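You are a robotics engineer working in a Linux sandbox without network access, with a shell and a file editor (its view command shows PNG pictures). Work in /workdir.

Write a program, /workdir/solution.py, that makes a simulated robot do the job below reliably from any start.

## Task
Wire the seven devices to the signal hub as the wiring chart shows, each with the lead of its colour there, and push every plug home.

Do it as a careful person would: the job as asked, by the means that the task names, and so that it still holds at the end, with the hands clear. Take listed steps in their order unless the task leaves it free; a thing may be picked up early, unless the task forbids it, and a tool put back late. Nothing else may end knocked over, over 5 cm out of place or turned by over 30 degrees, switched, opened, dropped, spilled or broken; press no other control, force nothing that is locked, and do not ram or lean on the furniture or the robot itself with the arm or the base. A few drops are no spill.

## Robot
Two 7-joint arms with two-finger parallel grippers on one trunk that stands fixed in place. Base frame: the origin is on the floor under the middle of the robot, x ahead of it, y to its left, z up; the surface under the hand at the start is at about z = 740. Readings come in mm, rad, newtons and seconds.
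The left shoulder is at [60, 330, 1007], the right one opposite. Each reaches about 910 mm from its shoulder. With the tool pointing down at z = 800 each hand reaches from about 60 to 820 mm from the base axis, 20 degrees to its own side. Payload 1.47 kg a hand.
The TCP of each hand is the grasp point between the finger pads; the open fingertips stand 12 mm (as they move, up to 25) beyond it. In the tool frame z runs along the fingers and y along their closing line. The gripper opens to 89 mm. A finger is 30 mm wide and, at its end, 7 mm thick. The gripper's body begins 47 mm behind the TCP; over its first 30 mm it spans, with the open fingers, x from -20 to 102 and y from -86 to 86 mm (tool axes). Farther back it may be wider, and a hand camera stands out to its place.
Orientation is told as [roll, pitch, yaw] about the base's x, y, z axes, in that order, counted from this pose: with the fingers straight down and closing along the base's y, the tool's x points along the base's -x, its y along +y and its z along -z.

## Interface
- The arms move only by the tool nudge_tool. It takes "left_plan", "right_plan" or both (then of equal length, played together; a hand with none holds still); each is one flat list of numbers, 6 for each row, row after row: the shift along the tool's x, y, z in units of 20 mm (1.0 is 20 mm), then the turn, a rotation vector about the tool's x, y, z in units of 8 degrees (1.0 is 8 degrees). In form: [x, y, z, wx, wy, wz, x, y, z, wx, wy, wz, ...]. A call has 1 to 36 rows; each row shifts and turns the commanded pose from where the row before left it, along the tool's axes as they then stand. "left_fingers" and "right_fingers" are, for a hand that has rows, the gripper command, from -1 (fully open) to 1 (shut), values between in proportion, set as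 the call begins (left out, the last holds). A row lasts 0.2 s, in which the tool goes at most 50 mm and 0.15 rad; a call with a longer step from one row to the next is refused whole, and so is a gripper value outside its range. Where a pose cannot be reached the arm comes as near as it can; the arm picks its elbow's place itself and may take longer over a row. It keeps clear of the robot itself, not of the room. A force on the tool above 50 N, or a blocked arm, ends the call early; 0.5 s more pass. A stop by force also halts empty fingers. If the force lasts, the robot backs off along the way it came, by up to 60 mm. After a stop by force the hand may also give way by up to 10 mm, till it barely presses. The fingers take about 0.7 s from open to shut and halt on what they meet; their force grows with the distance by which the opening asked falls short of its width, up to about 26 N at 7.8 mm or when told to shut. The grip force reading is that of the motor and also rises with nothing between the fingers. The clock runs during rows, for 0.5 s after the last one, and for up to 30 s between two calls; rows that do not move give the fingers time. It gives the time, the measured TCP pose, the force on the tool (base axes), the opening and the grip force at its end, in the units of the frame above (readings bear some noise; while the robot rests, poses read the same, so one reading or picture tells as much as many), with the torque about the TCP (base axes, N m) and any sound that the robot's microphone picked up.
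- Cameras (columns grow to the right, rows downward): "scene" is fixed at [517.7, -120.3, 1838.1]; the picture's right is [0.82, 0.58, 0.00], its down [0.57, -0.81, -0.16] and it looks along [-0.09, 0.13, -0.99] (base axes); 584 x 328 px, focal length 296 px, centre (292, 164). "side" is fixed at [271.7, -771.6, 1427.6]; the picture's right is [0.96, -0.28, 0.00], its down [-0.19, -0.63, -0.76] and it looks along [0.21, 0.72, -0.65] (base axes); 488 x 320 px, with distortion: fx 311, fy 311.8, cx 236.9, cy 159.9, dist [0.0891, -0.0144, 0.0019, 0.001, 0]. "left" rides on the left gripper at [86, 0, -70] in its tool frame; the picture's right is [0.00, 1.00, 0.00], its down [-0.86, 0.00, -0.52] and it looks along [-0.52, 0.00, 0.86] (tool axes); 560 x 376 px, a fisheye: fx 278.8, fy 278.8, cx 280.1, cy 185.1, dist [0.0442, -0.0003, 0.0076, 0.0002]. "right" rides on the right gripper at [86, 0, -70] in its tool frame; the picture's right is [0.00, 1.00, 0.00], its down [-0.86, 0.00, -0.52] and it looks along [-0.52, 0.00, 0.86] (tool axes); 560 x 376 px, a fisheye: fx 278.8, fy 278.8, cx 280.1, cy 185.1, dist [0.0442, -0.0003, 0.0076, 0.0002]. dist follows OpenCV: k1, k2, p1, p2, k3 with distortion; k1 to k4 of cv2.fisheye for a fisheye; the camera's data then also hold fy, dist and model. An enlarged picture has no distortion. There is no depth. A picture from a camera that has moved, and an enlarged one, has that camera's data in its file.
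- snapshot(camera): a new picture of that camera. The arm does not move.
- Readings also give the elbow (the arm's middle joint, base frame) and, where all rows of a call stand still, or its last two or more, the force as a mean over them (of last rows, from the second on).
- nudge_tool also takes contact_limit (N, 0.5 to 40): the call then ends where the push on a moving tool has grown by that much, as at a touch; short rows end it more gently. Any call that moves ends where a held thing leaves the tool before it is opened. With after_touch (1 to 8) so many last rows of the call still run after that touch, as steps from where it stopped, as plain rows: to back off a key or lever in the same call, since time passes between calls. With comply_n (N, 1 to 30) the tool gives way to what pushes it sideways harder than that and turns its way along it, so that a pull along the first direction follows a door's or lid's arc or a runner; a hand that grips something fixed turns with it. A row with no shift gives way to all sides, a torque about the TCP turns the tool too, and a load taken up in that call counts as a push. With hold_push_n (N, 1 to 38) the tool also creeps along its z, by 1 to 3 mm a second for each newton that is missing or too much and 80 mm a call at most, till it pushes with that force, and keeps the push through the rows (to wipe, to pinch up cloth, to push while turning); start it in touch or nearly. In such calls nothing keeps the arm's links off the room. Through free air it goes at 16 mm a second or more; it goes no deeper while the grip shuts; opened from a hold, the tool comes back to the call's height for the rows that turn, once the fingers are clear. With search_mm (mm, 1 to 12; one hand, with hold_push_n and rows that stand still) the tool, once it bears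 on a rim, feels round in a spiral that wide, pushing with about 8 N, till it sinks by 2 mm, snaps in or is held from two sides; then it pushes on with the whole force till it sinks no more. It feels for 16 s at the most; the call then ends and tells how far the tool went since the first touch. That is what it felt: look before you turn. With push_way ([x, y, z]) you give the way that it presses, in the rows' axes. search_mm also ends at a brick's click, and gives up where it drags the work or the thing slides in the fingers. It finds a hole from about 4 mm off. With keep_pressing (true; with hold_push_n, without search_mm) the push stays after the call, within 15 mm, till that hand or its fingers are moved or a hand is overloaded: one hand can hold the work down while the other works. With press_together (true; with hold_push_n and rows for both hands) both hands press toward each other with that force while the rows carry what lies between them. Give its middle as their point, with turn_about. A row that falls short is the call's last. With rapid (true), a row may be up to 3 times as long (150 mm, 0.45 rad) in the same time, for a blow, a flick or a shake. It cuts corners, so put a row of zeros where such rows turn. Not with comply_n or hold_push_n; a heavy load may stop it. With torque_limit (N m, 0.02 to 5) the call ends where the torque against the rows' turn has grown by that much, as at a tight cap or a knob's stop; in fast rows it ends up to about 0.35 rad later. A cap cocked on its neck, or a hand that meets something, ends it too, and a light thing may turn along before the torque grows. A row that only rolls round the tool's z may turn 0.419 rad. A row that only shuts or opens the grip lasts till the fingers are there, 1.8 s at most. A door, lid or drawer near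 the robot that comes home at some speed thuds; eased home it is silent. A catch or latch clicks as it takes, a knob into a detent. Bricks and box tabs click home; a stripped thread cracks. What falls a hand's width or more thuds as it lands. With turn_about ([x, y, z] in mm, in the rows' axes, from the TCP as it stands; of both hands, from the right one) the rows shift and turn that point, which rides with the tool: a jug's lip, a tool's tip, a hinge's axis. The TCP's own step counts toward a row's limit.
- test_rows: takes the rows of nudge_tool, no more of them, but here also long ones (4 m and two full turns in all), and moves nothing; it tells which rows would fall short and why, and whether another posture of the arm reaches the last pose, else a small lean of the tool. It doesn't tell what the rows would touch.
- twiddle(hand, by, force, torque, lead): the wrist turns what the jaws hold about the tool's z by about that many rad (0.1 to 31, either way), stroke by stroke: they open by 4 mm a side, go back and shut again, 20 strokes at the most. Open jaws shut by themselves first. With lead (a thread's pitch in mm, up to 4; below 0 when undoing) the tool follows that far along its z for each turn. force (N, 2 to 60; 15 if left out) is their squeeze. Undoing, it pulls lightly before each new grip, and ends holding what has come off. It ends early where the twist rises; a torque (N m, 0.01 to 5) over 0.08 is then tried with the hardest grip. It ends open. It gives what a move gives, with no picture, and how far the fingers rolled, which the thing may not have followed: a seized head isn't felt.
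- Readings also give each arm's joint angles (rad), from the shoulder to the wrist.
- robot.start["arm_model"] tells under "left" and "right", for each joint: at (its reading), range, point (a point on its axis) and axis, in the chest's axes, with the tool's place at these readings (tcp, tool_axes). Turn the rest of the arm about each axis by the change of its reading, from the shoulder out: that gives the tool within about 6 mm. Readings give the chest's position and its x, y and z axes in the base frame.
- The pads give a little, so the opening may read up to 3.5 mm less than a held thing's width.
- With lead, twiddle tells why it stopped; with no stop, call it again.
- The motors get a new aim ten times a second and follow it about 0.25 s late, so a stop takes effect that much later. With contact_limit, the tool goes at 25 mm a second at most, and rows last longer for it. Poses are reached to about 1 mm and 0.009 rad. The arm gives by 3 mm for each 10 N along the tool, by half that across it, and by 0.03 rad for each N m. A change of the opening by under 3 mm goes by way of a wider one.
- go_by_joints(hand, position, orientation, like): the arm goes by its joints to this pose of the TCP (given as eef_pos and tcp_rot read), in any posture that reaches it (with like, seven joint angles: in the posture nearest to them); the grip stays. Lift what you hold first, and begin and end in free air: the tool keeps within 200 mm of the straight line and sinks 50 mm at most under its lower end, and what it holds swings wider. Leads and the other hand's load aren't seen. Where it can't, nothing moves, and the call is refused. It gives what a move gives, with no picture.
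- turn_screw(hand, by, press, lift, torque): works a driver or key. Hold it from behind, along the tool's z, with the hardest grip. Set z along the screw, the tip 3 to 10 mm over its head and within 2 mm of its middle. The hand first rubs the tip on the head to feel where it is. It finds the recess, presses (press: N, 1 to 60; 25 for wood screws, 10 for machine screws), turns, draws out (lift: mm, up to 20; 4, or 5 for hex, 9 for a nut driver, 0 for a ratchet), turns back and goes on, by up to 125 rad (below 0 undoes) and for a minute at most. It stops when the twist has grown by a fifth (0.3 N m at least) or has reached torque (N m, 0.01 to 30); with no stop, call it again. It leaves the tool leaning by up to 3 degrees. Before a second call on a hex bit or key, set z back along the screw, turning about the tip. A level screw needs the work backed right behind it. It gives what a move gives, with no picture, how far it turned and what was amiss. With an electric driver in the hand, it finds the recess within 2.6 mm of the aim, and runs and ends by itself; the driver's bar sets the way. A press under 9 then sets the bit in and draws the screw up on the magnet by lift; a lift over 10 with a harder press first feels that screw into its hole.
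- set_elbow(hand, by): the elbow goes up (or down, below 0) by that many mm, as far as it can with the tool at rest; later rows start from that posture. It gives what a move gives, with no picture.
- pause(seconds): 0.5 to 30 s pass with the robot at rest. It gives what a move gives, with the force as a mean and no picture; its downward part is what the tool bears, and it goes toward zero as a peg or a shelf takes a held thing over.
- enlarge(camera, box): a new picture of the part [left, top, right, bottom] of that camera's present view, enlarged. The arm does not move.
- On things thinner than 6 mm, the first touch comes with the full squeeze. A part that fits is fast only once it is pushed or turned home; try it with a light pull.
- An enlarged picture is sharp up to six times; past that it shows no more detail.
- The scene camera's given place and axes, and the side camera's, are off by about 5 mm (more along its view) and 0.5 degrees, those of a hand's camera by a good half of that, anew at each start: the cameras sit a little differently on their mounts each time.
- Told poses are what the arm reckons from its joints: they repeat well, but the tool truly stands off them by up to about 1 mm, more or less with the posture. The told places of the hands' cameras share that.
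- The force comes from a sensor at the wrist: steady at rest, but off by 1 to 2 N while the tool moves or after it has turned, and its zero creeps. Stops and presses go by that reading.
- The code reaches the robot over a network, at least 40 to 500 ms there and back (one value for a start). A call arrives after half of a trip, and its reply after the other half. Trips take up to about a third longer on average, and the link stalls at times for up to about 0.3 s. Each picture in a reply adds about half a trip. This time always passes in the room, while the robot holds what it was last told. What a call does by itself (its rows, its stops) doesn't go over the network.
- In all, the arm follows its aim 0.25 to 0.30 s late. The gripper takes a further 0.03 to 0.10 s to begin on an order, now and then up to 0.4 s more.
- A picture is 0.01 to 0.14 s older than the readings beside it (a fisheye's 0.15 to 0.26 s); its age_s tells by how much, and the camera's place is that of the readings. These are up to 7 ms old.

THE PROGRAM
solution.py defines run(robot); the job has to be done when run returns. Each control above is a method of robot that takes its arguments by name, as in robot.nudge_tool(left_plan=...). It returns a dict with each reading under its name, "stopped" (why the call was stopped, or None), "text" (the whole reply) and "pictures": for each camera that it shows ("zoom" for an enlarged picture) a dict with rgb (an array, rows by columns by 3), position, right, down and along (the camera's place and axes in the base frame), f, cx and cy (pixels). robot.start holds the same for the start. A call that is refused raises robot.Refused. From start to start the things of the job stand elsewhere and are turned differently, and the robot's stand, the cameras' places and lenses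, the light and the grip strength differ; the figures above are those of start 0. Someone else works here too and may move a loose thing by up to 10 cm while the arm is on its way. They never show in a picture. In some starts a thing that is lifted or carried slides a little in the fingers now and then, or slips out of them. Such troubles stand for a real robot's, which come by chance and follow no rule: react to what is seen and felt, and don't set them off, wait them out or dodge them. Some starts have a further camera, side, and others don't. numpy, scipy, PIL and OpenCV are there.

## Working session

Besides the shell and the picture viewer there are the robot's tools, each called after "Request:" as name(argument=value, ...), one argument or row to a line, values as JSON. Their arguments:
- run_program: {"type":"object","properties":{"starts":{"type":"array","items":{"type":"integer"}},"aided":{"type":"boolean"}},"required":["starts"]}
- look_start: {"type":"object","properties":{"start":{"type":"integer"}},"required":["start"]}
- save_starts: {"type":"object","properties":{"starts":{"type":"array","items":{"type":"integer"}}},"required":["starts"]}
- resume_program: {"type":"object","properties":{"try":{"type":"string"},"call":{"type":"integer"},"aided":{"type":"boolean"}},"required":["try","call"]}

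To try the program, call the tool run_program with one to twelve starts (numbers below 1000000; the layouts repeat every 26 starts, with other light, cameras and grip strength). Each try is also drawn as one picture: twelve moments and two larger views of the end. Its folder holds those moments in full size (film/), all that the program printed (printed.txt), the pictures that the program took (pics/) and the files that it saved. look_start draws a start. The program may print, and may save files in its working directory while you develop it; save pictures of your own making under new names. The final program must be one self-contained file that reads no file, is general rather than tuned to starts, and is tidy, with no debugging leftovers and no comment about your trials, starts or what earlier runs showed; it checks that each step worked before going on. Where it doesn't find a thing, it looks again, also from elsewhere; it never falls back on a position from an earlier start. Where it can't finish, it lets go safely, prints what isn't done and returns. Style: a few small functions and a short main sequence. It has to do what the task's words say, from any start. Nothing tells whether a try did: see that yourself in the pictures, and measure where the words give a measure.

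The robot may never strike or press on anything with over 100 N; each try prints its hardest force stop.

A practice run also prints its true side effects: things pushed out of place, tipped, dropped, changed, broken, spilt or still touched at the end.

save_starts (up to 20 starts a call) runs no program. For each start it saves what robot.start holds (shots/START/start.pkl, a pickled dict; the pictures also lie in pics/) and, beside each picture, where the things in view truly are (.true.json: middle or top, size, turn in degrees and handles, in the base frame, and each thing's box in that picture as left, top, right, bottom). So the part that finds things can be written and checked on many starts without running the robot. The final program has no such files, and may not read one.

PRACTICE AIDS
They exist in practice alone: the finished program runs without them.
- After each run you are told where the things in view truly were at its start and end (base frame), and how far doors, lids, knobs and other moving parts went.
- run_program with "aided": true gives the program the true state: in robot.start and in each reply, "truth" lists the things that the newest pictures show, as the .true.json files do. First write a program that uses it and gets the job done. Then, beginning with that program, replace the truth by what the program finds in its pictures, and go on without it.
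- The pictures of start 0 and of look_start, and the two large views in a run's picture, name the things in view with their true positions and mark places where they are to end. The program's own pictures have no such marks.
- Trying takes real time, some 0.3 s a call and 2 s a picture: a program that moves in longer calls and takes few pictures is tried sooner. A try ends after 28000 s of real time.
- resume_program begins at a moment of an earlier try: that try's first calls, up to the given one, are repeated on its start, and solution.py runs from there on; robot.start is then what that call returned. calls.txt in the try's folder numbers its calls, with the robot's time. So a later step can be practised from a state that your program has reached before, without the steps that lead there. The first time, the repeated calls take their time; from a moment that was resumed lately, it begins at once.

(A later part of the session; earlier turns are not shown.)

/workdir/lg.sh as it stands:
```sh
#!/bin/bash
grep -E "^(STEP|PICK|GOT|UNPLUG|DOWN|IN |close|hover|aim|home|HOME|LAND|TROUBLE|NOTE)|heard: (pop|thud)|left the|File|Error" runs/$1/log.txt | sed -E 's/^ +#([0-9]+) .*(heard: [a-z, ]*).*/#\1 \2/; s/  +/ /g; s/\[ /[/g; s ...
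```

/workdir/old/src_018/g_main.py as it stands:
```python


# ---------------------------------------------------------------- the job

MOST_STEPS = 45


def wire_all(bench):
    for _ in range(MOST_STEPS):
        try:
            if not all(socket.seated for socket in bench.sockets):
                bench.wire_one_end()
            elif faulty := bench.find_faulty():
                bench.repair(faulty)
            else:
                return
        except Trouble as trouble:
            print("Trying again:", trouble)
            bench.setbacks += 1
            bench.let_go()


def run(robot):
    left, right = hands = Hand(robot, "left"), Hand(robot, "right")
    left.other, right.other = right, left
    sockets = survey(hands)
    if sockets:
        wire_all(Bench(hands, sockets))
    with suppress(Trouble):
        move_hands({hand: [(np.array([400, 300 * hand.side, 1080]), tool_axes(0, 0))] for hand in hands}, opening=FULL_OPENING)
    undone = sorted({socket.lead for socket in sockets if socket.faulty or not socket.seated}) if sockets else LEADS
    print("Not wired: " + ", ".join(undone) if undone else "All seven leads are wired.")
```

```bash
cd /workdir && cat src/a_core.py
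```

```text
"""Wires seven devices to the signal hub as the wiring chart shows."""
import re
from collections import Counter
from contextlib import suppress
from dataclasses import dataclass, replace
from itertools import permutations, product
from math import prod

import cv2
import numpy as np
from scipy.optimize import linear_sum_assignment
from scipy.spatial.transform import Rotation

# Lengths are in mm and angles in rad; places are in the base frame unless said otherwise.
X, Y, Z = np.eye(3)
TABLE = 740.0
SOCKET_HEIGHT = 33.0
FINGER_TIP = 25.6          # nearly shut fingertips beyond the TCP
FULL_OPENING = 88.9
SHOULDER = np.array([60.0, 330.0, 1007.0])
FLANGE, ARM_LENGTH = 247.0, 625.0
WRIST_END, WRIST_RANGE = 0.58, 5.7
UPRIGHT = [-1.3, 0.05, 1.45, 1.2, -0.05, 1.95, -3.0]       # joint angles from which the elbow can go any way
ELBOW_OUT = [-1.64, 1.25, 2.34, 1.94, -0.91, 2.1, -2.53]   # joint angles far from the joints' ends
CAMERA_MOUNT = dict(position=np.array([86.3, 0, -70.0]), right=Y,
                    down=np.array([-0.856, 0, -0.517]), along=np.array([-0.517, 0, 0.856]))


class Trouble(Exception):
    """A step did not work."""


# ---------------------------------------------------------------- geometry and pictures

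def pose_axes(yaw, pitch):
    """A thing's forward, left and up."""
    return Rotation.from_euler("yz", np.stack([-np.asarray(pitch), yaw], -1)).as_matrix()


def heading(yaw):
    return np.array([np.cos(yaw), np.sin(yaw), 0.0])


def wrap(angle):
    return (angle + np.pi) % (2 * np.pi) - np.pi


def project(camera, points):
    d = np.asarray(points, float) - camera["position"]
    scale = camera["f"] / np.maximum(d @ camera["along"], 1e-3)
    return np.stack([scale * (d @ camera["right"]) + camera["cx"], scale * (d @ camera["down"]) + camera["cy"]], -1)


def sample(image, pixels, outside=None):
    """The image's values at (..., n, 2) pixel places."""
    flat = np.asarray(pixels, np.float32).reshape(-1, pixels.shape[-2], 2)
    border = cv2.BORDER_REPLICATE if outside is None else cv2.BORDER_CONSTANT
    values = cv2.remap(image, flat[..., 0], flat[..., 1], cv2.INTER_LINEAR, borderMode=border,
                       borderValue=(outside or 0,) * 4)
    return values.reshape(pixels.shape[:-1] + image.shape[2:])


def grid(origin, down, right, shape):
    return origin + np.arange(shape[0])[:, None, None] * down + np.arange(shape[1])[None, :, None] * right


def blur(image, sigma):
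    return cv2.GaussianBlur(image.astype(np.float32), (0, 0), sigma)


def maximise(score, start, spread, rounds=10, tries=300):
    """Cross-entropy search; score rates a whole array of guesses at once."""
    rng = np.random.default_rng(0)
    mean, cov = np.asarray(start, float), np.diag(np.square(spread))
    for _ in range(rounds):
        guesses = rng.multivariate_normal(mean, cov, tries)
        best = guesses[np.argsort(-score(guesses))[:tries // 10]]
        mean, cov = best.mean(0), 1.2 * np.cov(best.T) + 0.1 * cov
    return mean, float(score(mean[None])[0])


# ---------------------------------------------------------------- the hands

@dataclass
class Pose:
    """A hand's pose. The yaw is not wrapped, for the wrist reaches some headings only the long way round."""
    position: np.ndarray
    yaw: float = 0.0
    tilt: float = 0.0
    roll: float = 0.0

    def __post_init__(self):
        self.position = np.array(self.position, float)
        self.angles = np.array([self.yaw, self.tilt, self.roll])
        self.axes = Rotation.from_euler("xyz", [self.roll, -self.tilt, self.yaw]).as_matrix() * [-1, 1, -1]

    def __add__(self, shift):
        return replace(self, position=self.position + shift)

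    def __sub__(self, shift):
        return self + -shift


def plan_rows(pose, waypoints, step):
    """Rows of nudge_tool that lead from a pose through the waypoints."""
    rows = []
    for goal in waypoints:
        way, turn = goal.position - pose.position, goal.angles - pose.angles
        count = int(np.ceil(max(np.linalg.norm(way) / step, np.linalg.norm(turn) / 0.14, 1e-6)))
        for _ in range(count):
            after = Pose(pose.position + way / count, *(pose.angles + turn / count))
            rotation = Rotation.from_matrix(pose.axes.T @ after.axes).as_rotvec(degrees=True)
            rows.append(np.r_[pose.axes.T @ way / count / 20, rotation / 8])
            pose = after
    return rows


def finger_command(opening):
    return float(np.clip(1 - 2 * opening / FULL_OPENING, -1, 1))


class Hand:
    def __init__(self, robot, name):
        self.robot, self.name = robot, name
        self.side = 1 if name == "left" else -1
        self.parked, self.upright = Pose([400, 450 * self.side, 1100]), Pose([480, 300 * self.side, 1250])
        self.lens = robot.start["pictures"][name]
        self.camera_error = np.zeros(3)
        self.other = None
        self.heard = Counter()
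        self.read(robot.start)

    def read(self, reply):
        roll, pitch, yaw = reply[self.name + "_tcp_rot"]
        joints = reply[self.name + "_joint angles"]
        wound = self.side * (joints[4] + joints[6] + 3)
        self.pose = Pose(reply[self.name + "_eef_pos"], wound + wrap(yaw - wound), -pitch, roll)
        self.position, self.axes = self.pose.position, self.pose.axes
        self.opening = reply[self.name + "_opening"]
        self.heard.update(re.findall(r"\w+", " ".join(re.findall(r"heard:(.*)", reply["text"]))))

    def reaches(self, pose, margin=0):
        fingers = pose.axes[:, 2]
        wrist = pose.position - FLANGE * fingers - SHOULDER * [1, self.side, 1]
        along = wrist @ fingers
        return np.hypot(along, np.linalg.norm(wrist - along * fingers) - 76) < ARM_LENGTH - margin

    def wrist_end(self, position):
        """The yaw at which the wrist's range begins there; it goes on toward the hand's own side."""
        return -self.side * (np.arctan2(SHOULDER[1] - self.side * position[1], position[0] - SHOULDER[0]) + WRIST_END)

    def nearest_yaw(self, position, yaw):
        """The yaw nearest to the given heading that the wrist can take there."""
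        end = self.wrist_end(position)
        return end + self.side * np.clip(wrap(self.side * (yaw - end) - WRIST_RANGE / 2) + WRIST_RANGE / 2, 0, WRIST_RANGE)

    def move(self, *waypoints, **options):
        """Goes through the waypoints; tells why it stopped early, else None."""
        return move_hands({self: waypoints}, **options)

    def shift(self, by, **options):
        return self.move(self.pose + by, **options)

    def travel(self, *waypoints, **options):
        """A move through free air that has to arrive."""
        self.check_arrival(waypoints[-1], self.move(*waypoints, **options))

    def approach(self, pose):
        """Goes to a pose while the other hand makes way."""
        self.check_arrival(pose, move_hands({self: [pose], self.other: [self.other.parked]}, rest=2))

    def check_arrival(self, pose, stopped):
        if stopped or np.linalg.norm(self.position - pose.position) > 10 or np.linalg.norm(self.pose.angles - pose.angles) > 0.1:
            raise Trouble(f"the {self.name} hand did not arrive ({stopped or 'out of reach'})")

    def take_posture(self, position, joints):
        """Goes there by the joints, pointing down; tells whether that was possible."""
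        try:
            self.read(self.robot.go_by_joints(hand=self.name, position=position.tolist(), orientation=[0, 0, 0], like=joints))
        except self.robot.Refused:
            return False
        return True

    def look(self, point, radius):
        """An enlarged picture of the surroundings of a point, with the camera's true place."""
        ray = self.axes.T @ (point - self.position) - CAMERA_MOUNT["position"]
        across = np.array([ray @ CAMERA_MOUNT["right"], ray @ CAMERA_MOUNT["down"]])
        angle = np.arctan2(np.linalg.norm(across), ray @ CAMERA_MOUNT["along"])
        size = np.array(self.lens["rgb"].shape[1::-1])
        half = min(self.lens["f"] * np.arctan(radius / np.linalg.norm(ray)), size[1] / 2)
        centre = [self.lens["cx"], self.lens["cy"]] + self.lens["f"] * angle * across / (np.linalg.norm(across) + 1e-9)
        centre = np.clip(centre, half, size - half)
        box = [int(round(v)) for v in np.r_[centre - half, centre + half]]
        picture = self.robot.enlarge(camera=self.name, box=box)["pictures"]["zoom"]
        return {**picture, "position": picture["position"] + self.axes @ self.camera_error}


def move_hands(ways, opening=None, step=45, rest=0, **options):
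    """Moves one or both hands through their waypoints, then rests for some rows."""
    plans = {hand: plan_rows(hand.pose, way, step) for hand, way in ways.items()}
    count = max(1, max(len(rows) for rows in plans.values()) + rest)
    for first in range(0, count, 36):
        arguments = dict(options)
        for hand, rows in plans.items():
            rows = (rows + [np.zeros(6)] * count)[first:min(first + 36, count)]
            arguments[hand.name + "_plan"] = np.concatenate(rows).tolist()
            if opening is not None:
                arguments[hand.name + "_fingers"] = finger_command(opening)
        try:
            reply = hand.robot.nudge_tool(**arguments)
        except hand.robot.Refused as refusal:
            raise Trouble(f"a move was refused ({refusal})") from refusal
        for hand in plans:
            hand.read(reply)
        if reply["stopped"]:
            break
    return reply["stopped"]


def settle(poses, **options):
    """Moves the hands to poses that point down and puts the elbows out, for an arm left to itself winds up to its joints' ends."""
    with suppress(Trouble):
        move_hands({hand: [pose] for hand, pose in poses.items()}, **options)
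    for hand, pose in poses.items():
        if not hand.take_posture(pose.position, ELBOW_OUT):
            hand.take_posture(hand.upright.position, UPRIGHT)
            hand.take_posture(pose.position, ELBOW_OUT)


def park(hands, **options):
    settle({hand: hand.parked for hand in hands}, **options)


def find_camera_error(picture):
    """How far the camera sits off its told place (tool axes), from the outline of the fingers 60 mm apart."""
    camera = {**picture, **CAMERA_MOUNT}
    image = np.log(blur(picture["rgb"].max(2), 0.8) + 8)
    edges = []
    for s in (-1, 1):
        edges += [(15, s * y, 19.5, 0, 0, 1) for y in np.linspace(32.8, 36.2, 8)]
        edges += [(15, s * 36.75, z, 0, s, 0) for z in np.linspace(4.5, 18.5, 12)]
        edges += [(x, s * 30.2, 21.4, 0, -s, 0) for x in np.linspace(-11, 11, 10)]
        edges += [(-16.3, s * 30.2, z, 0, -s, 0) for z in np.linspace(5.5, 14.5, 6)]
    points, normals = np.hsplit(np.array(edges), 2)

    def contrast(errors):
        def seen(offset):
            return sample(image, project(camera, points + offset * normals - errors[:, None]))
        return np.mean([np.tanh(seen(k) - seen(-k)).mean(1) for k in (0.25, 0.7, 1.5, 3)], 0)

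    return maximise(contrast, [0, 0, 0], [3, 3, 3])
```

```bash
cd /workdir && cat src/f_work.py
```

```text
# ---------------------------------------------------------------- what a hand does with a lead

GRIP_OPENING = 26.0
PLUG_WIDTHS, CABLE_WIDTHS = (13.0, 18.5), (1.0, 7.5)
HANG_HEIGHT, HANG_TILT = 1320.0, 1.0           # held like this, a lead hangs clear of the mat
PUSH, TUG = 19.0, 4.0                          # newtons


def holding_pose(centre, yaw=0.0, pitch=0.0):
    pose = Pose(centre, yaw, TILT + pitch)
    return pose - pose.axes @ PLUG_IN_HAND


def picking_pose(hand, plug):
    return holding_pose(plug.centre, hand.nearest_yaw(plug.centre, plug.yaw), plug.pitch)


def seated_pose(socket):
    return holding_pose(socket.centre - PLUG_COLLAR * X)


def hanging_pose(spot):
    return Pose([spot[0] + 60, spot[1], HANG_HEIGHT], tilt=HANG_TILT)


def cable_pose(hand, stretch):
    end = hand.wrist_end(stretch.centre) + 0.3 * hand.side
    return Pose([*stretch.centre[:2], TABLE + FINGER_TIP + 1], end + (stretch.yaw - end) % (hand.side * np.pi))


def hover(hand, pose):
    hand.approach(pose + 75 * Z + 15 * pose.axes[:, 0])


def feel_down(hand, pose):
    hand.travel(pose + 26 * Z, rest=1)
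    hand.move(pose, step=3, contact_limit=4)
    if hand.position[2] > pose.position[2] + 8:
        raise Trouble("the fingers find no room")


def release(hand):
    hand.move(opening=GRIP_OPENING, rest=2)
    hand.shift(90 * Z - 15 * X, step=25)


def is_holding(hand):
    return CABLE_WIDTHS[0] < hand.opening < PLUG_WIDTHS[1]


def check_grip(hand, widths=PLUG_WIDTHS):
    if not widths[0] < hand.opening < widths[1]:
        release(hand)
        raise Trouble(f"the {hand.name} hand has no proper hold")


def grip_plug(hand, pose):
    """Shuts the fingers on a plug; grips higher if a cable has come between them too."""
    feel_down(hand, pose)
    hand.move(opening=0, rest=2)
    if hand.opening > PLUG_WIDTHS[1]:
        hand.move(opening=GRIP_OPENING, rest=2)
        hand.shift(max(pose.position[2] + 5 - hand.position[2], 1) * Z)
        hand.move(opening=0, rest=2)
    check_grip(hand)


def grip_cable(hand, stretch):
    hover(hand, cable_pose(hand, stretch))
    _, _, seen = look_closely(hand, stretch, cable_pattern)
    pose = cable_pose(hand, stretch) + (seen.centre - stretch.centre)
    feel_down(hand, pose)
    hand.move(pose, opening=0, rest=2)
    check_grip(hand, CABLE_WIDTHS)


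def grip_seated(hand, socket):
    hover(hand, seated_pose(socket))
    centre = inspect(hand, socket)
    if not socket.seated:
        raise Trouble(f"a {socket.lead} plug has come out")
    grip_plug(hand, holding_pose(centre))


def unplug(hand, socket):
    grip_seated(hand, socket)
    hand.shift(-35 * X, step=5)
    socket.seated = False
    check_grip(hand)


def press_home(hand, socket):
    grip_seated(hand, socket)
    hand.shift(20 * X, step=2.2, contact_limit=PUSH)
    release(hand)


def put_down(hand, pose):
    hand.travel(pose + min(100, hand.position[2] - pose.position[2]) * Z, pose + 22 * Z, step=25)
    hand.move(pose + Z, step=3, contact_limit=3)
    release(hand)


def lift_clear(hand, front, tug):
    """Lifts what the hand holds till the lead hangs free of all others; lays it back if it tugs at one of them."""
    start, (x, y, _) = hand.pose, hand.position
    if hand.move(start + 40 * Z, Pose([min(x, front - 170), y, 1070], tilt=0.5), step=22, contact_limit=tug):
        put_down(hand, start)
        raise Trouble("the lead is caught or has slipped")
    hand.travel(Pose([min(x, front - 200), hand.side * max(hand.side * y, -130), HANG_HEIGHT], tilt=HANG_TILT), step=22)


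def lift_a_little(hand, front):
    x, y, z = hand.position
    hand.travel(hand.pose + 40 * (z < 860) * Z, Pose([min(x, front - 110), y, 900], tilt=TILT), step=25)


def lay_free_end(hand, spot, toward):
    """Lowers a hanging lead so that its free plug comes to lie at the spot, pointing at the row."""
    x, y, _ = spot
    hand.travel(hanging_pose(spot), step=14, rest=3)
    hand.travel(Pose([x + 50, y, 1270], tilt=HANG_TILT), Pose([x - 10, y, 1170], tilt=0.8),
                Pose([x - 40, y + 30 * np.sign(toward - y), 1000], tilt=0.4), step=20)


def plug_in(hand, socket):
    """Feels along the line of sight till the tip meets the socket, then pushes till the plug snaps home."""
    hand.travel(seated_pose(socket) - 70 * X + 100 * Z, step=25)
    for _ in range(2):
        hand.travel(seated_pose(socket) - 40 * X - 3 * Z, step=25, rest=2)
        check_grip(hand)
        mouth, sight = aim(hand, socket)
        hand.travel(mouth - 10 * sight, step=10, rest=2)
        hand.heard["snap"] = 0
        hand.move(mouth + 8 * sight, step=1.6, contact_limit=3)
        hand.shift(22 * X, step=2.2, contact_limit=PUSH)
        if not hand.heard["snap"] and hand.opening > PLUG_WIDTHS[0]:
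            hand.move(rest=2, hold_push_n=PUSH - 2, search_mm=5, push_way=(hand.axes.T @ X).tolist())
        if hand.heard["snap"]:
            socket.seated, socket.gap = True, 0.0
            return release(hand)
        hand.shift(-20 * X, step=5)
    raise Trouble(f"the {socket.lead} plug does not go in")


# ---------------------------------------------------------------- what to do next

SNUG, LOOSE = 0.6, 2.0     # a plug that seems farther than the first from home is pressed again; past the second it is not home


class Bench:
    def __init__(self, hands, sockets):
        self.hands, self.sockets = hands, sockets
        self.front, self.middle, _ = np.mean([sockets[0].centre, sockets[-1].centre], 0)
        self.map, self.plugs = None, []
        self.failures, self.setbacks = [], 0

    def ends(self, lead, seated=None):
        return [socket for socket in self.sockets if socket.lead == lead and seated in (None, socket.seated)]

    def hand_for(self, socket):
        return self.hands[int(socket.centre[1] < 0)]

    def look_at_mat(self):
        """Maps the mat and finds the loose plugs; after a setback it looks from another place."""
        aside = (0, 30, -30)[self.setbacks % 3]
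        settle({hand: Pose([self.front - 200, self.middle + aside + 235 * hand.side, 1070]) for hand in self.hands},
               opening=GRIP_OPENING)
        views = [[hand.look(np.array([self.front - 185, hand.position[1] + y, TABLE]), 190) for y in (-140, 140)]
                 for hand in self.hands]
        area = (self.front - 12, self.middle + 600), (360, 1200)
        loose = [lead for lead in LEADS if self.ends(lead, False)]
        found = [plug for pictures in views for plug in ColourMap(pictures, *area).find(plug_pattern, loose)]
        self.plugs = distinct([plug for plug in found if plug.centre[0] < self.front - 22])
        self.map = ColourMap(sum(views, []), *area)

    def clear_spot(self, wish, needed, wanted=None):
        """A place near the wished one with few leads around it that is as needed and, if it can be, as wanted."""
        spots = grid(np.array([self.front - 130, self.middle + 480, TABLE + PLUG_RADIUS]), -15 * X, -10 * Y, (7, 97))
        cost = np.linalg.norm(spots[..., :2] - wish, axis=-1) / 2000 - self.map.at(blur(self.map.layers[MAT], 20), spots)
        spots = list(filter(needed, spots.reshape(-1, 3)[np.argsort(cost.ravel())]))
        if not spots:
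            raise Trouble("there is no free place within reach")
        return next(filter(wanted or needed, spots), spots[0])

    def has_failed(self, part):
        return any(lead == part.lead and np.linalg.norm(place - part.centre) < 15 for lead, place in self.failures)

    def can_grip(self, hand, plug, colours):
        """Whether the wrist turns that far, the gripper stays clear of the row, and nothing is in the fingers' way."""
        pose, room = picking_pose(hand, plug), self.front - plug.centre[0]
        under_seated = any(socket.seated and room < 70 and abs(socket.centre[1] - plug.centre[1]) < 35
                           for socket in self.sockets)
        return (hand.reaches(pose) and abs(wrap(pose.yaw - plug.yaw)) < 0.3 and not under_seated and colours.clutter(plug) < 2
                and room > 20 + 70 * abs(np.sin(pose.yaw)) + 115 * max(0, -np.cos(pose.yaw)))

    def burdens(self, leads):
        """For each lead, the least chance that wired leads bury the plugs of later ones if it is wired next."""
        def cover(lead, plug):
            first, second = (socket.centre[1] for socket in self.ends(lead))
            legs = abs(first - second) / 2 * np.interp(self.front - plug.centre[0], [60, 230], [1, 0])
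            return np.exp(-((abs(plug.centre[1] - (first + second) / 2) - legs) / 45) ** 2)

        covers = {lead: [{other: cover(other, plug) for other in leads} for plug in self.plugs if plug.lead == lead]
                  for lead in leads}

        def risk(order):
            return sum(prod(min(1, 0.2 + sum(by[other] for other in order[:k])) for by in covers[lead])
                       for k, lead in enumerate(order))

        return {lead: min(risk(order) for order in permutations(leads) if order[0] == lead) for lead in leads}

    def sockets_for(self, hand, lead):
        """The lead's free sockets within the hand's reach, the one in the hub first."""
        return sorted((socket for socket in self.ends(lead, False) if hand.reaches(seated_pose(socket))),
                      key=lambda socket: abs(socket.centre[1] - self.middle))

    def best_plug(self, leads):
        """The hand and the plug of one of these leads that are the least awkward, if any can be picked up."""
        burdens = self.burdens(leads)

        def cost(choice):
            hand, plug = choice
            return (self.map.clutter(plug) + 2 * burdens[plug.lead] + 0.2 * abs(picking_pose(hand, plug).yaw)
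                    + (not self.sockets_for(hand, plug.lead)) - hand.side * plug.centre[1] / 2000)

        return min(((hand, plug) for hand, plug in product(self.hands, self.plugs)
                    if plug.lead in leads and not self.has_failed(plug) and self.can_grip(hand, plug, self.map)),
                   key=cost, default=None)

    def wire_one_end(self):
        """Plugs in one more plug, or brings a lead to lie so that this can be done."""
        if sum(hand.heard.pop("pop", 0) for hand in self.hands):
            self.inspect_all()
        self.look_at_mat()
        loose = [lead for lead in LEADS if self.ends(lead, False)]
        leads = [lead for lead in loose if self.ends(lead, True)] or loose
        if choice := self.best_plug(leads):
            hand, plug = choice
            self.pick(self.grip_loose, hand, plug)
            self.deliver(hand, plug.lead)
        elif seated := self.ends(leads[0], True):
            hand = self.hand_for(seated[0])
            unplug(hand, seated[0])
            self.lift(hand, leads[0])
            self.deliver(hand, leads[0])
        else:
            self.shake_out(leads)

    def pick(self, grip, hand, part):
        """Grips and lifts a part; if that fails, it is not tried again while it lies there."""
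        self.failures.append((part.lead, part.centre))
        grip(hand, part)
        self.lift(hand, part.lead)

    def lift(self, hand, lead):
        if self.ends(lead, True):
            lift_a_little(hand, self.front)
        else:
            lift_clear(hand, self.front, TUG + min(self.setbacks / 2, PUSH))
        self.failures = [failure for failure in self.failures if failure[0] != lead]

    def grip_loose(self, hand, plug):
        for _ in range(2):
            hover(hand, picking_pose(hand, plug))
            plug, colours = measure_plug(hand, plug)
            if not self.can_grip(hand, plug, colours):
                break
            if abs(picking_pose(hand, plug).yaw - hand.pose.yaw) < 0.5:
                return grip_plug(hand, picking_pose(hand, plug))
        raise Trouble(f"the {plug.lead} plug cannot be gripped as it lies")

    def deliver(self, hand, lead):
        """Takes a held plug to a socket, or toward the other hand. A loose lead's other plug is laid ready first."""
        socket = next(iter(self.sockets_for(hand, lead)), None)
        later = next((end for end in self.ends(lead, False) if end is not socket), socket)
        takers = [taker for taker in self.hands if taker.reaches(seated_pose(later))]

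        def handy(spot):
            return any(taker.reaches(holding_pose(spot), margin=35) for taker in takers)

        if not self.ends(lead, True):
            spot = self.clear_spot([self.front - 180, later.centre[1]], lambda spot: (
                hand.reaches(hanging_pose(spot)) and (not socket or 80 < abs(spot[1] - socket.centre[1]) < 230)), handy)
            lay_free_end(hand, spot, socket.centre[1] if socket else hand.side * 1000)
        if socket:
            plug_in(hand, socket)
        else:
            self.put_aside(hand, lead, handy)

    def put_aside(self, hand, lead=None, wanted=None):
        tethers = [socket.centre[1] for socket in self.ends(lead, True)]
        spot = self.clear_spot(hand.position[:2], lambda spot: (
            hand.reaches(holding_pose(spot)) and 30 < abs(spot[1] - hand.position[1]) < 200
            and all(abs(spot[1] - y) < 280 for y in tethers)), wanted)
        put_down(hand, holding_pose(spot))

    def shake_out(self, leads):
        """Draws a lead whose plugs cannot be gripped out by its cable and lays it down on top of the others."""
        choices = [(-stretch.score + (stretch.centre[0] - hand.side * stretch.centre[1]) / 4000, hand, stretch)
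                   for stretch, hand in product(self.map.find(cable_pattern, leads), self.hands)
                   if stretch.centre[0] < self.front - 110 and not self.has_failed(stretch)
                   and hand.reaches(cable_pose(hand, stretch))]
        if not choices:
            self.failures = []
            raise Trouble("no loose lead can be picked up")
        _, hand, stretch = min(choices, key=lambda choice: choice[0])
        self.pick(grip_cable, hand, stretch)
        wish = [self.front - 130, np.mean([socket.centre[1] for socket in self.ends(stretch.lead)])]
        lay_free_end(hand, self.clear_spot(wish, lambda spot: hand.reaches(hanging_pose(spot))), hand.side * 1000)
        self.put_aside(hand, wanted=lambda spot: hand.side * (spot[1] - hand.position[1]) > 140)

    def let_go(self):
        """Lays down whatever a hand still holds and parks the hands; tries once more from there if need be."""
        for _ in range(2):
            for hand in self.hands:
                with suppress(Trouble):
                    if is_holding(hand):
                        lift_a_little(hand, self.front)
                        self.put_aside(hand)
                with suppress(Trouble):
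                    if hand.position[2] < 830:
                        release(hand)
            park(self.hands)
            if not any(map(is_holding, self.hands)):
                return

    def inspect_all(self):
        for places in ((290, -95), (95, -290)):
            move_hands({hand: [Pose([self.front - 60, self.middle + y, 940], tilt=0.3)] for hand, y in zip(self.hands, places)},
                       opening=GRIP_OPENING, rest=2)
            for socket, hand in product(self.sockets, self.hands):
                if abs(socket.centre[1] - hand.position[1]) < 105:
                    inspect(hand, socket)

    def mend(self):
        """Looks at every socket and sees to the plugs that are not home; tells whether nothing was left to do."""
        self.inspect_all()
        faulty = [socket for socket in self.sockets
                  if socket.seated and socket.repairs < 3 and socket.gap > (LOOSE if socket.repairs else SNUG)]
        for socket in faulty:
            socket.repairs += 1
            if socket.repairs == 1 and socket.gap < PLUG_TIP - PLUG_COLLAR:
                press_home(self.hand_for(socket), socket)
            else:
                unplug(self.hand_for(socket), socket)
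                self.let_go()
        return not faulty and all(socket.seated for socket in self.sockets)
```

```bash
cd /workdir && cat src/g_main.py; cat dev/log.py
```

```text
# ---------------------------------------------------------------- the job

MOST_STEPS = 60


def wire_all(bench):
    for _ in range(MOST_STEPS):
        try:
            if not all(socket.seated for socket in bench.sockets):
                bench.wire_one_end()
            elif bench.mend():
                return
        except Trouble as trouble:
            print("Trying again:", trouble)
            bench.setbacks += 1
            bench.let_go()


def run(robot):
    left, right = hands = Hand(robot, "left"), Hand(robot, "right")
    left.other, right.other = right, left
    sockets = survey(hands)
    if sockets:
        wire_all(Bench(hands, sockets))
    park(hands, opening=FULL_OPENING)
    undone = sorted({socket.lead for socket in sockets if not socket.seated or socket.gap > LOOSE}) if sockets else LEADS
    print("Not wired: " + ", ".join(undone) if undone else "All seven leads are wired.")


# ---------------------------------------------------------------- dev hooks
import pickle, time, traceback
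np.set_printoptions(suppress=True, linewidth=220, precision=1)
_LOG = open("log.txt", "a")
_R = [None]
def log(*a):
    print(*a, file=_LOG, flush=True)
def keep(name, thing):
    pickle.dump(thing, open(f"{name}{_R[0].n}.pkl", "wb"))
class Logged:
    def __init__(s, robot):
        s.robot = robot; s.start = dict(robot.start); lens = dict(f=278.8, cx=280.1, cy=185.1, rgb=np.zeros((376, 560, 3), np.uint8)); s.start["pictures"] = {"left": lens, "right": lens, **(robot.start.get("pictures") or {})}; s.Refused = robot.Refused; s.n = 0; s.last = robot.start; _R[0] = s
    def __getattr__(s, name):
        def call(**k):
            try: r = getattr(s.robot, name)(**k)
            except s.Refused as e: log("NOTE refused", name, k.get("hand"), str(e)[:200]); raise
            s.n += 1
            if name in ("enlarge", "snapshot"):
                log(f"   #{s.n} {name} {k}", [l for l in r["text"].split("\n") if "heard" in l] or "")
                return r
            s.last = r
            extra = [l for l in r["text"].split("\n") if not l.startswith(("left_", "right_", "chest", "t:", "left joints", "right joints", "stopped")) and l.strip()]
            opts = {a: (round(b, 2) if isinstance(b, float) else b) for a, b in k.items() if not a.endswith("_plan") and a not in ("push_way", "like", "orientation", "position")}
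            for h in ("left", "right"):
                if (h + "_plan" in k or k.get("hand") == h or name == "pause") and h + "_eef_pos" in r:
                    log(f"   #{s.n} t{r['t']:.0f} {h[0]} rows{len(k.get(h+'_plan', []))//6} {opts} at {r[h+'_eef_pos']} {r[h+'_tcp_rot']} F{r[h+'_ft_force']} op{r[h+'_opening']} J{np.round(r[h+'_joint angles'],2).tolist()} {r['stopped'] or ''} {extra or ''}")
            return r
        return call
def _hook(owner, name, before=None, after=None):
    f = owner[name] if isinstance(owner, dict) else getattr(owner, name)
    def g(*a, **k):
        if _R[0] is None: return f(*a, **k)
        if before: before(*a, **k)
        r = f(*a, **k)
        if after: after(r, *a, **k)
        return r
    owner.__setitem__(name, g) if isinstance(owner, dict) else setattr(owner, name, g)
_G = globals(); _step = [0]
def _t(self, m): Exception.__init__(self, m); _R[0] and log("TROUBLE", m)
Trouble.__init__ = _t
def _state(b):
    log("STEP", _step[0], "call", _R[0].n); _step[0] += 1
    keep("state", ([(s.centre.tolist(), s.lead, s.seated) for s in b.sockets], [h.camera_error.tolist() for h in b.hands]))
_hook(Bench, "wire_one_end", _state); _hook(Bench, "mend", _state)
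def _map(r, b):
    log("PLUGS", [(p.lead[:3], p.centre[:2].round().tolist(), round(np.degrees(p.yaw)), round(float(p.score), 2), round(float(b.map.clutter(p)), 1)) for p in b.plugs])
    keep("map", (b.map.layers.argmax(0).astype(np.uint8), b.map.corner, [vars(p) for p in b.plugs]))
_hook(Bench, "look_at_mat", None, _map)
_hook(Bench, "burdens", None, lambda r, *a: len(r) > 1 and log("BURDENS", {k: round(float(v), 2) for k, v in r.items()}))
def _fit(r, picture, pose, spread):
    kind = {5: "hover", 0.6: "aim", 1.5: "home"}[spread[1]]
    if kind == "aim": log(kind, r[0][:3] - pose[:3], np.degrees(r[0][3:]), round(r[1], 2))
    if kind != "hover" or _last[0] != _R[0].n or r[1] > _last[1]: keep(kind, (picture, r[0], pose))
    _last[:] = _R[0].n, r[1]
_last = [0, 0]
_hook(_G, "measure_plug", None, lambda r, h, p: log("hover", r[0].centre[:2].round(), round(np.degrees(r[0].yaw)), round(np.degrees(r[0].pitch)), round(r[0].score, 2), round(float(r[1].clutter(r[0])), 1)))
_hook(_G, "fit_plug", None, _fit)
_hook(Bench, "pick", lambda b, g, h, p: log("PICK", "cable" if g is grip_cable else "", h.name[0], p.lead, p.centre[:2].round(), round(np.degrees(p.yaw))))
_hook(Bench, "lift", lambda b, h, l: log("GOT", h.opening, round(np.degrees(h.pose.yaw)) if abs(h.pose.yaw) > 1.5 else ""))
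_hook(_G, "press_home", lambda h, s: log("NOTE press", h.name[0], s.lead, s.centre[1].round()))
_hook(_G, "unplug", lambda h, s: log("UNPLUG", h.name[0], s.lead, s.centre[1].round()))
_hook(_G, "lay_free_end", lambda h, spot, t: log("LAND", spot[:2].round()))
_hook(_G, "put_down", lambda h, p: log("DOWN", p.position[:2].round(), "from z", round(h.position[2])))
_hook(_G, "plug_in", None, lambda r, h, s: log("IN", s.centre[1].round()))
_hook(_G, "inspect", None, lambda r, h, s: log("HOME" if not s.seated or s.gap > SNUG else "fine", s.lead, s.centre[1].round(), round(_last[1], 2), round(s.gap, 1)))
_hook(_G, "find_chart", None, lambda r, p, g: (log("CHART", r[:3], np.degrees(r[3:])), keep("chart", (p, r))))
_hook(_G, "assign_leads", lambda so, c, e: keep("labels", ([s.label for s in so], c, e)), lambda r, so, c, e: log("SOCKETS", [s.lead[:3] for s in so], np.array([s.centre for s in so]).T))
_run = run
def run(robot):
    try:
        _run(Logged(robot))
    except Exception:
        log(traceback.format_exc()); print(traceback.format_exc()[-600:])
def resumed(robot, state):
    robot = Logged(robot)
    left, right = hands = Hand(robot, "left"), Hand(robot, "right")
    left.other, right.other = right, left
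    for h, e in zip(hands, state[1]): h.camera_error = np.array(e)
    return hands, Bench(hands, [Socket(np.array(c), None, l, s) for c, l, s in state[0]])
```

Request:
run_program(
  starts=[42,43,44],
)

```text
start 42: the program ran to its end; ended at 741 s after 400 calls; force stops 0; side effects: none; picture: runs/024_start42/film.png
truly, at the start (base frame, mm): white lead middle [381.0, 463.0, 743.0]; white plug middle [513.0, 417.0, 747.0], turned -120.0 degrees; white plug middle [486.0, 370.0, 747.0], turned -120.0 degrees; orange lead middle [395.0, 335.0, 743.0]; orange plug middle [533.0, 318.0, 747.0], turned -108.0 degrees; orange plug middle [517.0, 267.0, 747.0], turned -108.0 degrees; black lead middle [343.0, 179.0, 743.0]; black plug middle [483.0, 172.0, 747.0], turned -104.0 degrees; black plug middle [469.0, 119.0, 747.0], turned -104.0 degrees; yellow lead middle [373.0, -28.0, 744.0]; yellow plug middle [505.0, 23.0, 747.0], turned -78.0 degrees; yellow plug middle [510.0, -33.0, 747.0], turned -83.0 degrees; grey lead middle [383.0, -96.0, 744.0]; grey plug middle [521.0, -84.0, 747.0], turned -95.0 degrees; grey plug middle [518.0, -138.0, 747.0], turned -97.0 degrees; blue lead middle [310.0, -119.0, 744.0]
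truly, at the end (base frame, mm): white lead middle [440.0, -143.0, 755.0]; white plug middle [564.0, -59.0, 774.0], turned -90.0 degrees; white plug middle [564.0, -267.0, 774.0], turned -90.0 degrees; orange lead middle [442.0, 253.0, 755.0]; orange plug middle [564.0, 377.0, 775.0], turned -90.0 degrees; orange plug middle [564.0, 131.0, 774.0], turned -90.0 degrees; black lead middle [439.0, -20.0, 754.0]; black plug middle [564.0, 93.0, 774.0], turned -90.0 degrees; black plug middle [564.0, -127.0, 774.0], turned -90.0 degrees; yellow lead middle [443.0, 232.0, 765.0]; yellow plug middle [564.0, 307.0, 775.0], turned -6.0 degrees; yellow plug middle [564.0, 169.0, 775.0], turned -90.0 degrees; grey lead middle [496.0, -166.0, 772.0]; grey plug middle [564.0, -21.0, 775.0], turned 91.0 degrees; grey plug middle [564.0, -337.0, 775.0], turned 90.0 degrees; blue lead middle [434.0, 139.0, 757.0]
Trying again: the grey lead is not where it was seen
Trying again: the grey lead is not where it was seen
All seven leads are wired.

start 43: the program ran to its end; ended at 942 s after 520 calls; force stops 0; side effects: none; picture: runs/024_start43/film.png
truly, at the start (base frame, mm): white lead middle [284.0, 179.0, 743.0]; white plug middle [406.0, 249.0, 747.0], turned -72.0 degrees; white plug middle [425.0, 186.0, 748.0], turned -75.0 degrees; orange lead middle [386.0, 156.0, 743.0]; orange plug middle [491.0, 248.0, 747.0], turned -60.0 degrees; orange plug middle [518.0, 201.0, 747.0], turned -60.0 degrees; black lead middle [393.0, 46.0, 743.0]; black plug middle [519.0, 106.0, 747.0], turned -76.0 degrees; black plug middle [533.0, 54.0, 747.0], turned -76.0 degrees; yellow lead middle [375.0, -32.0, 744.0]; yellow plug middle [507.0, 11.0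, 747.0], turned -82.0 degrees; yellow plug middle [514.0, -43.0, 747.0], turned -85.0 degrees; grey lead middle [379.0, -93.0, 743.0]; grey plug middle [518.0, -88.0, 747.0], turned -90.0 degrees; grey plug middle [511.0, -141.0, 747.0], turned -100.0 degrees; blue lead middle [325.0, -181.0, 743.0]
truly, at the end (base frame, mm): white lead middle [436.0, -213.0, 756.0]; white plug middle [564.0, -109.0, 774.0], turned -90.0 degrees; white plug middle [564.0, -317.0, 774.0], turned -90.0 degrees; orange lead middle [456.0, 216.0, 764.0]; orange plug middle [564.0, 81.0, 774.0], turned -90.0 degrees; orange plug middle [564.0, 327.0, 774.0], turned 146.0 degrees; black lead middle [447.0, -67.0, 771.0]; black plug middle [564.0, -177.0, 775.0], turned 30.0 degrees; black plug middle [564.0, 43.0, 774.0], turned -90.0 degrees; yellow lead middle [453.0, 204.0, 786.0]; yellow plug middle [564.0, 119.0, 774.0], turned -48.0 degrees; yellow plug middle [564.0, 257.0, 774.0], turned 151.0 degrees; grey lead middle [477.0, -230.0, 765.0]; grey plug middle [564.0, -386.0, 774.0], turned -53.0 degrees; grey plug middle [564.0, -71.0, 774.0], turned -89.0 degrees; blue lead middle [434.0, 95.0, 756.0]
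Trying again: the grey plug cannot be gripped as it lies
Trying again: the black plug does not go in
Trying again: the yellow plug cannot be gripped as it lies
Trying again: the lead is caught or has slipped
All seven leads are wired.

start 44: the program ran to its end; ended at 635 s after 354 calls; force stops 0; side effects: none; picture: runs/024_start44/film.png
truly, at the start (base frame, mm): white lead middle [403.0, 310.0, 744.0]; white plug middle [538.0, 351.0, 747.0], turned -83.0 degrees; white plug middle [541.0, 290.0, 747.0], turned -90.0 degrees; orange lead middle [491.0, 290.0, 744.0]; orange plug middle [631.0, 287.0, 747.0], turned -105.0 degrees; orange plug middle [617.0, 234.0, 747.0], turned -97.0 degrees; black lead middle [433.0, 69.0, 743.0]; black plug middle [555.0, 138.0, 747.0], turned -72.0 degrees; black plug middle [572.0, 87.0, 747.0], turned -72.0 degrees; yellow lead middle [458.0, -17.0, 743.0]; yellow plug middle [588.0, 35.0, 747.0], turned -79.0 degrees; yellow plug middle [598.0, -18.0, 747.0], turned -79.0 degrees; grey lead middle [415.0, -146.0, 743.0]; grey plug middle [521.0, -59.0, 747.0], turned -55.0 degrees; grey plug middle [550.0, -103.0, 747.0], turned -67.0 degrees; blue lead middle [467.0, -241.0, 743.0]
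truly, at the end (base frame, mm): white lead middle [538.0, -164.0, 754.0]; white plug middle [664.0, -59.0, 774.0], turned -90.0 degrees; white plug middle [664.0, -267.0, 774.0], turned -90.0 degrees; orange lead middle [542.0, 258.0, 755.0]; orange plug middle [664.0, 131.0, 774.0], turned 125.0 degrees; orange plug middle [664.0, 377.0, 774.0], turned 90.0 degrees; black lead middle [549.0, -22.0, 765.0]; black plug middle [664.0, -127.0, 774.0], turned 60.0 degrees; black plug middle [664.0, 93.0, 774.0], turned -90.0 degrees; yellow lead middle [543.0, 244.0, 763.0]; yellow plug middle [664.0, 169.0, 774.0], turned -90.0 degrees; yellow plug middle [664.0, 307.0, 774.0], turned -176.0 degrees; grey lead middle [562.0, -180.0, 757.0]; grey plug middle [664.0, -336.0, 774.0], turned 90.0 degrees; grey plug middle [664.0, -21.0, 774.0], turned -90.0 degrees; blue lead middle [542.0, 147.0, 766.0]
All seven leads are wired.
```

```bash
cd /workdir; for s in 42 43 44; do echo "== $s"; ./lg.sh 024_start$s; done
```

```text
== 42
STEP 0#18|PICK l black [484 173] -15|hover [478 174] -14 1 0.69 0.0|GOT 15.1 |LAND [365 11]|aim [2.1 1.1 -2.7] [0.2 0.3] 0.59|IN 94.0
 1#42|PICK l black [319 24] -53|hover [317 24] -50 1 0.66 0.0|GOT 15.1 |aim [1.7 0.8 -2.5] [0.2 0.1] 0.56|IN -126.0
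 2#63|PICK l orange [517 270] -15|hover [513 269] -18 1 0.7 0.0|GOT 15.1 |LAND [365 251]|aim [0.1 0.8 -1.8] [0 -0.2] 0.64|IN 133.0
 3#87|PICK l orange [372 248] 30|hover [371 247] 26 1 0.71 0.0|GOT 15.1 |aim [0.7 0.7 -2.6] [0.4 0.3] 0.63|IN 379.0
 4#108|PICK r yellow [513 -31] 7|hover [507 -32] 8 1 0.7 0.0|GOT 15.1 |LAND [365 81]|aim [1.6 1.1 -3] [0.4 0.9] 0.64|IN 171.0
 5#132|PICK l yellow [423 99] -38|hover [420 100] -33 1 0.71 0.0|GOT 14.7 |aim [1.1 0.8 -2] [0.2 1.2] 0.65|IN 308.0
 6#153|PICK r blue [451 -145] 0|hover [445 -144] -1 1 0.69 0.1|GOT 15.1 |LAND [365 141]|aim [1.3 0.7 -2.6] [0.4 1.1] 0.66|IN 56.0
 7#177|PICK l blue [358 123] 7|hover [357 122] 3 1 0.68 0.0|GOT 15.1 |aim [1.1 0.7 -1.9] [0.4 0.5] 0.62|IN 237.0
 8#198|PICK r red [460 -321] 0|hover [455 -320] 4 1 0.71 0.0|GOT 15.1 |LAND [410 -199]|aim [1.5 0.7 -3.4] [0.3 0.7] 0.62|IN 18.0
 9#222|PICK r red [442 -205] -38|hover [436 -204] -38 1 0.69 0.0|GOT 15.1 |aim [2.5 1.2 -3.3] [-0 0.2] 0.63|IN -196.0
 10#243|PICK l white [511 422] -30|hover [509 420] -30 1 0.67 0.8|GOT 15.1 |LAND [365 -179]|aim [2.3 0.9 -1.6] [0.1 -0.6] 0.57|IN -58.0
 11#268|PICK r white [357 -178] -38|hover [351 -177] -39 1 0.65 0.7|GOT 15.1 |aim [1 0.9 -1.3] [-0 -0.5] 0.56|IN -266.0
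 12#289|PICK cable l grey [463 452] -75|TROUBLE the grey lead is not where it was seen
 13#301|PICK cable r grey [331 -100] 0|GOT 3.1 |LAND [395 -249]|DOWN [360 -419] from z 1000
 14#321|PICK r grey [384 -285] 112|TROUBLE the grey lead is not where it was seen
 15#333|PICK r grey [384 -373] 82|hover [382 -369] 81 1 0.64 1.2|GOT 14.7 -279|LAND [365 -229]|aim [-0.5 1 -3.2] [-0.1 0.5] 0.6|IN -20.0
 16#359|PICK r grey [336 -226] -98|hover [333 -226] -94 1 0.62 0.6|GOT 15.1 -94|aim [3.7 0.9 -2.4] [-0.2 0.2] 0.58|IN -336.0
 17#380|
== 43
STEP 0#18|PICK r blue [429 -268] -30|hover [428 -269] -29 1 0.68 0.0|GOT 15.1 |LAND [437 101]|aim [2.3 -0.4 -2.5] [0 1.1] 0.63|IN 6.0
 1#42|PICK l blue [471 104] 7|hover [468 104] 12 1 0.68 0.2|GOT 18.0 |aim [1.6 -0.7 -1.6] [0 0.4] 0.62|IN 188.0
 2#63|PICK r red [477 -334] 15|hover [475 -335] 18 1 0.7 0.0|GOT 14.8 |LAND [407 -249]|aim [1.2 -0.3 -2.1] [0.2 2.2] 0.64|IN -32.0
 3#87|PICK r red [500 -259] -22|hover [496 -260] -26 0 0.69 0.0|GOT 15.1 |aim [2.8 -0.8 -2.4] [0.2 1.3] 0.63|IN -247.0
 4#108|PICK r grey [518 -85] 0|hover [513 -87] 360 1 0.67 2.2|TROUBLE the grey plug cannot be gripped as it lies
 5#120|PICK r grey [507 -137] -7|hover [505 -140] 350 1 0.64 0.1|GOT 14.8 |LAND [392 -299]|aim [2 -0.2 -2.3] [0.2 0.1] 0.61|IN -70.0
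 6#144|PICK r grey [404 -299] -53|hover [404 -302] -50 0 0.6 1.2|GOT 15.1 |aim [1.4 -0.6 -2.8] [0.1 0] 0.6|IN -387.0
 7#165|PICK l white [402 247] 15|hover [403 248] 18 1 0.66 0.6|GOT 15.1 |LAND [437 81]|aim [2.6 -1 -1.8] [-0.1 -0.9] 0.59|IN -108.0
 8#189|UNPLUG r white -108.0|#202 heard: pop|GOT 15.1 |LAND [392 -329]|aim [0.6 -0.5 -4] [0.3 5.8] 0.56|IN -108.0
 9#214|HOME orange 328.0 0.21 inf|HOME yellow 258.0 0.2 1.1|HOME black -176.0 0.18 inf|HOME yellow 120.0 0.22 inf|HOME orange 82.0 0.2 inf|HOME black 44.0 0.19 0.9|HOME white -317.0 0.13 inf|PICK r white [416 -293] 7|hover [410 -296] 5 0 0.61 0.9|GOT 15.6 |aim [3.2 -0.1 -2.4] [-0.3 -1.1] 0.5|IN -317.0
 10#252|PICK l black [530 53] 15|hover [529 52] 17 0 0.68 0.0|GOT 15.1 |LAND [407 -129]|aim [2.7 -0.8 -2.2] [-0.1 0.7] 0.63|IN 44.0
 11#276|PICK r black [431 -161] -30|hover [427 -163] -31 0 0.66 0.3|GOT 15.1 |aim [3.2 -0.3 -5] [0.4 0.4] 0.51|aim [3.3 -0.6 -4.6] [0.1 0.1] 0.52|TROUBLE the black plug does not go in|DOWN [357 -309] from z 900
 12#312|PICK r black [365 -305] -45|hover [363 -307] -44 1 0.68 0.0|GOT 15.1 |aim [2.3 -0.2 -3.2] [-0.2 1.6] 0.59|IN -176.0
 13#333|PICK l orange [488 247] 30|hover [488 246] 30 1 0.69 0.0|GOT 15.1 |LAND [407 311]|aim [2.3 -1 -2.5] [0 -0.1] 0.64|IN 82.0
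 14#357|PICK l orange [407 322] 53|hover [406 320] 52 1 0.67 0.0|GOT 15.1 |aim [4.4 -1 -2.1] [0 0.2] 0.64|IN 328.0
 15#378|PICK l yellow [509 14] 7|hover [504 11] 7 0 0.52 2.9|TROUBLE the yellow plug cannot be gripped as it lies
 16#390|PICK r yellow [510 -40] 7|hover [509 -43] 5 1 0.55 1.9|GOT 14.8 |DOWN [503 -44] from z 869|TROUBLE the lead is caught or has slipped
 17#410|PICK cable r yellow [335 -88] -165|GOT 3.2 |LAND [362 181]|DOWN [357 11] from z 1000
 18#430|PICK l yellow [336 172] 60|hover [339 172] 56 0 0.65 0.0|GOT 15.1 |LAND [362 311]|aim [2 -0.7 -2] [-0.3 5.4] 0.63|IN 120.0
 19#454|PICK l yellow [386 298] 38|hover [385 298] 38 1 0.68 0.0|GOT 15.1 |aim [4.5 -0.7 -2.1] [0.2 -0.1] 0.65|IN 258.0
 20#475|HOME red -32.0 0.6 1.7|HOME red -32.0 0.63 1.4|NOTE press r red -32.0|HOME red -32.0 0.51 3.7
 21#500|HOME red -32.0 0.64 0.8|HOME red -32.0 0.64 0.9|
== 44
STEP 0#18|PICK r grey [551 -105] 22|hover [547 -105] 23 1 0.67 0.1|GOT 14.8 |LAND [506 -180]|aim [2.2 0.4 -2.8] [0 -0.5] 0.59|IN -21.0
 1#42|PICK r grey [500 -231] -45|hover [497 -229] -44 1 0.64 0.6|GOT 15.7 |aim [1.7 0.8 -3.3] [-0.5 -0.3] 0.61|IN -336.0
 2#63|PICK l white [536 350] 7|hover [533 350] 7 1 0.68 0.6|GOT 15.1 |LAND [461 -140]|aim [1.3 0.7 -2.2] [-0.1 0.3] 0.58|IN -59.0
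 3#88|PICK r white [428 -120] -45|hover [424 -119] -48 0 0.64 0.6|GOT 15.1 |aim [3.3 0.7 -0.7] [0.1 -1.6] 0.53|IN -267.0
 4#109|PICK l orange [626 272] 0|hover [623 271] -1 1 0.71 0.0|GOT 15.1 |LAND [506 360]|aim [2.9 0.7 -2.3] [-0.1 0.3] 0.61|IN 131.0
 5#133|PICK l orange [593 323] 22|hover [589 323] 23 0 0.7 0.0|GOT 15.1 |aim [1.7 0.9 -2.6] [-0 1.2] 0.62|IN 376.0
 6#154|PICK l yellow [588 35] 15|hover [581 33] 11 0 0.71 0.0|GOT 14.8 |LAND [461 360]|aim [1.4 0.9 -3.1] [-0.1 0.8] 0.62|IN 170.0
 7#178|PICK l yellow [527 344] 45|hover [527 342] 43 0 0.68 1.2|GOT 15.1 |aim [2.5 0.7 -2.3] [-0 -1.1] 0.66|IN 306.0
 8#199|PICK l black [570 86] 22|hover [566 85] 18 0 0.7 0.0|GOT 14.8 |LAND [461 -60]|aim [1 0.8 -3.6] [-0.1 0.2] 0.58|IN 93.0
 9#223|PICK r black [540 -27] -30|hover [538 -25] -29 1 0.7 0.0|GOT 15.1 |aim [1.7 0.4 -2.7] [-0.2 1] 0.58|IN -126.0
 10#244|PICK r blue [597 -201] 7|hover [595 -201] 6 1 0.69 0.0|GOT 15.1 |LAND [461 140]|aim [1.8 0 -2.1] [-0.1 0] 0.66|IN 55.0
 11#268|PICK l blue [497 156] 30|hover [497 157] 31 1 0.68 0.0|GOT 15.1 |aim [1.6 0.9 -2.7] [0.2 -0.3] 0.6|IN 236.0
 12#289|PICK r red [531 -349] 0|hover [527 -350] 2 1 0.71 0.0|GOT 15.1 |LAND [551 -180]|aim [1.2 0.3 -2.4] [0.3 -0.3] 0.63|IN 17.0
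 13#313|PICK r red [582 -168] 0|hover [577 -168] 0 1 0.7 0.0|GOT 14.8 |aim [2.6 0.3 -3.1] [0.2 0.1] 0.65|IN -195.0
 14#334|
```

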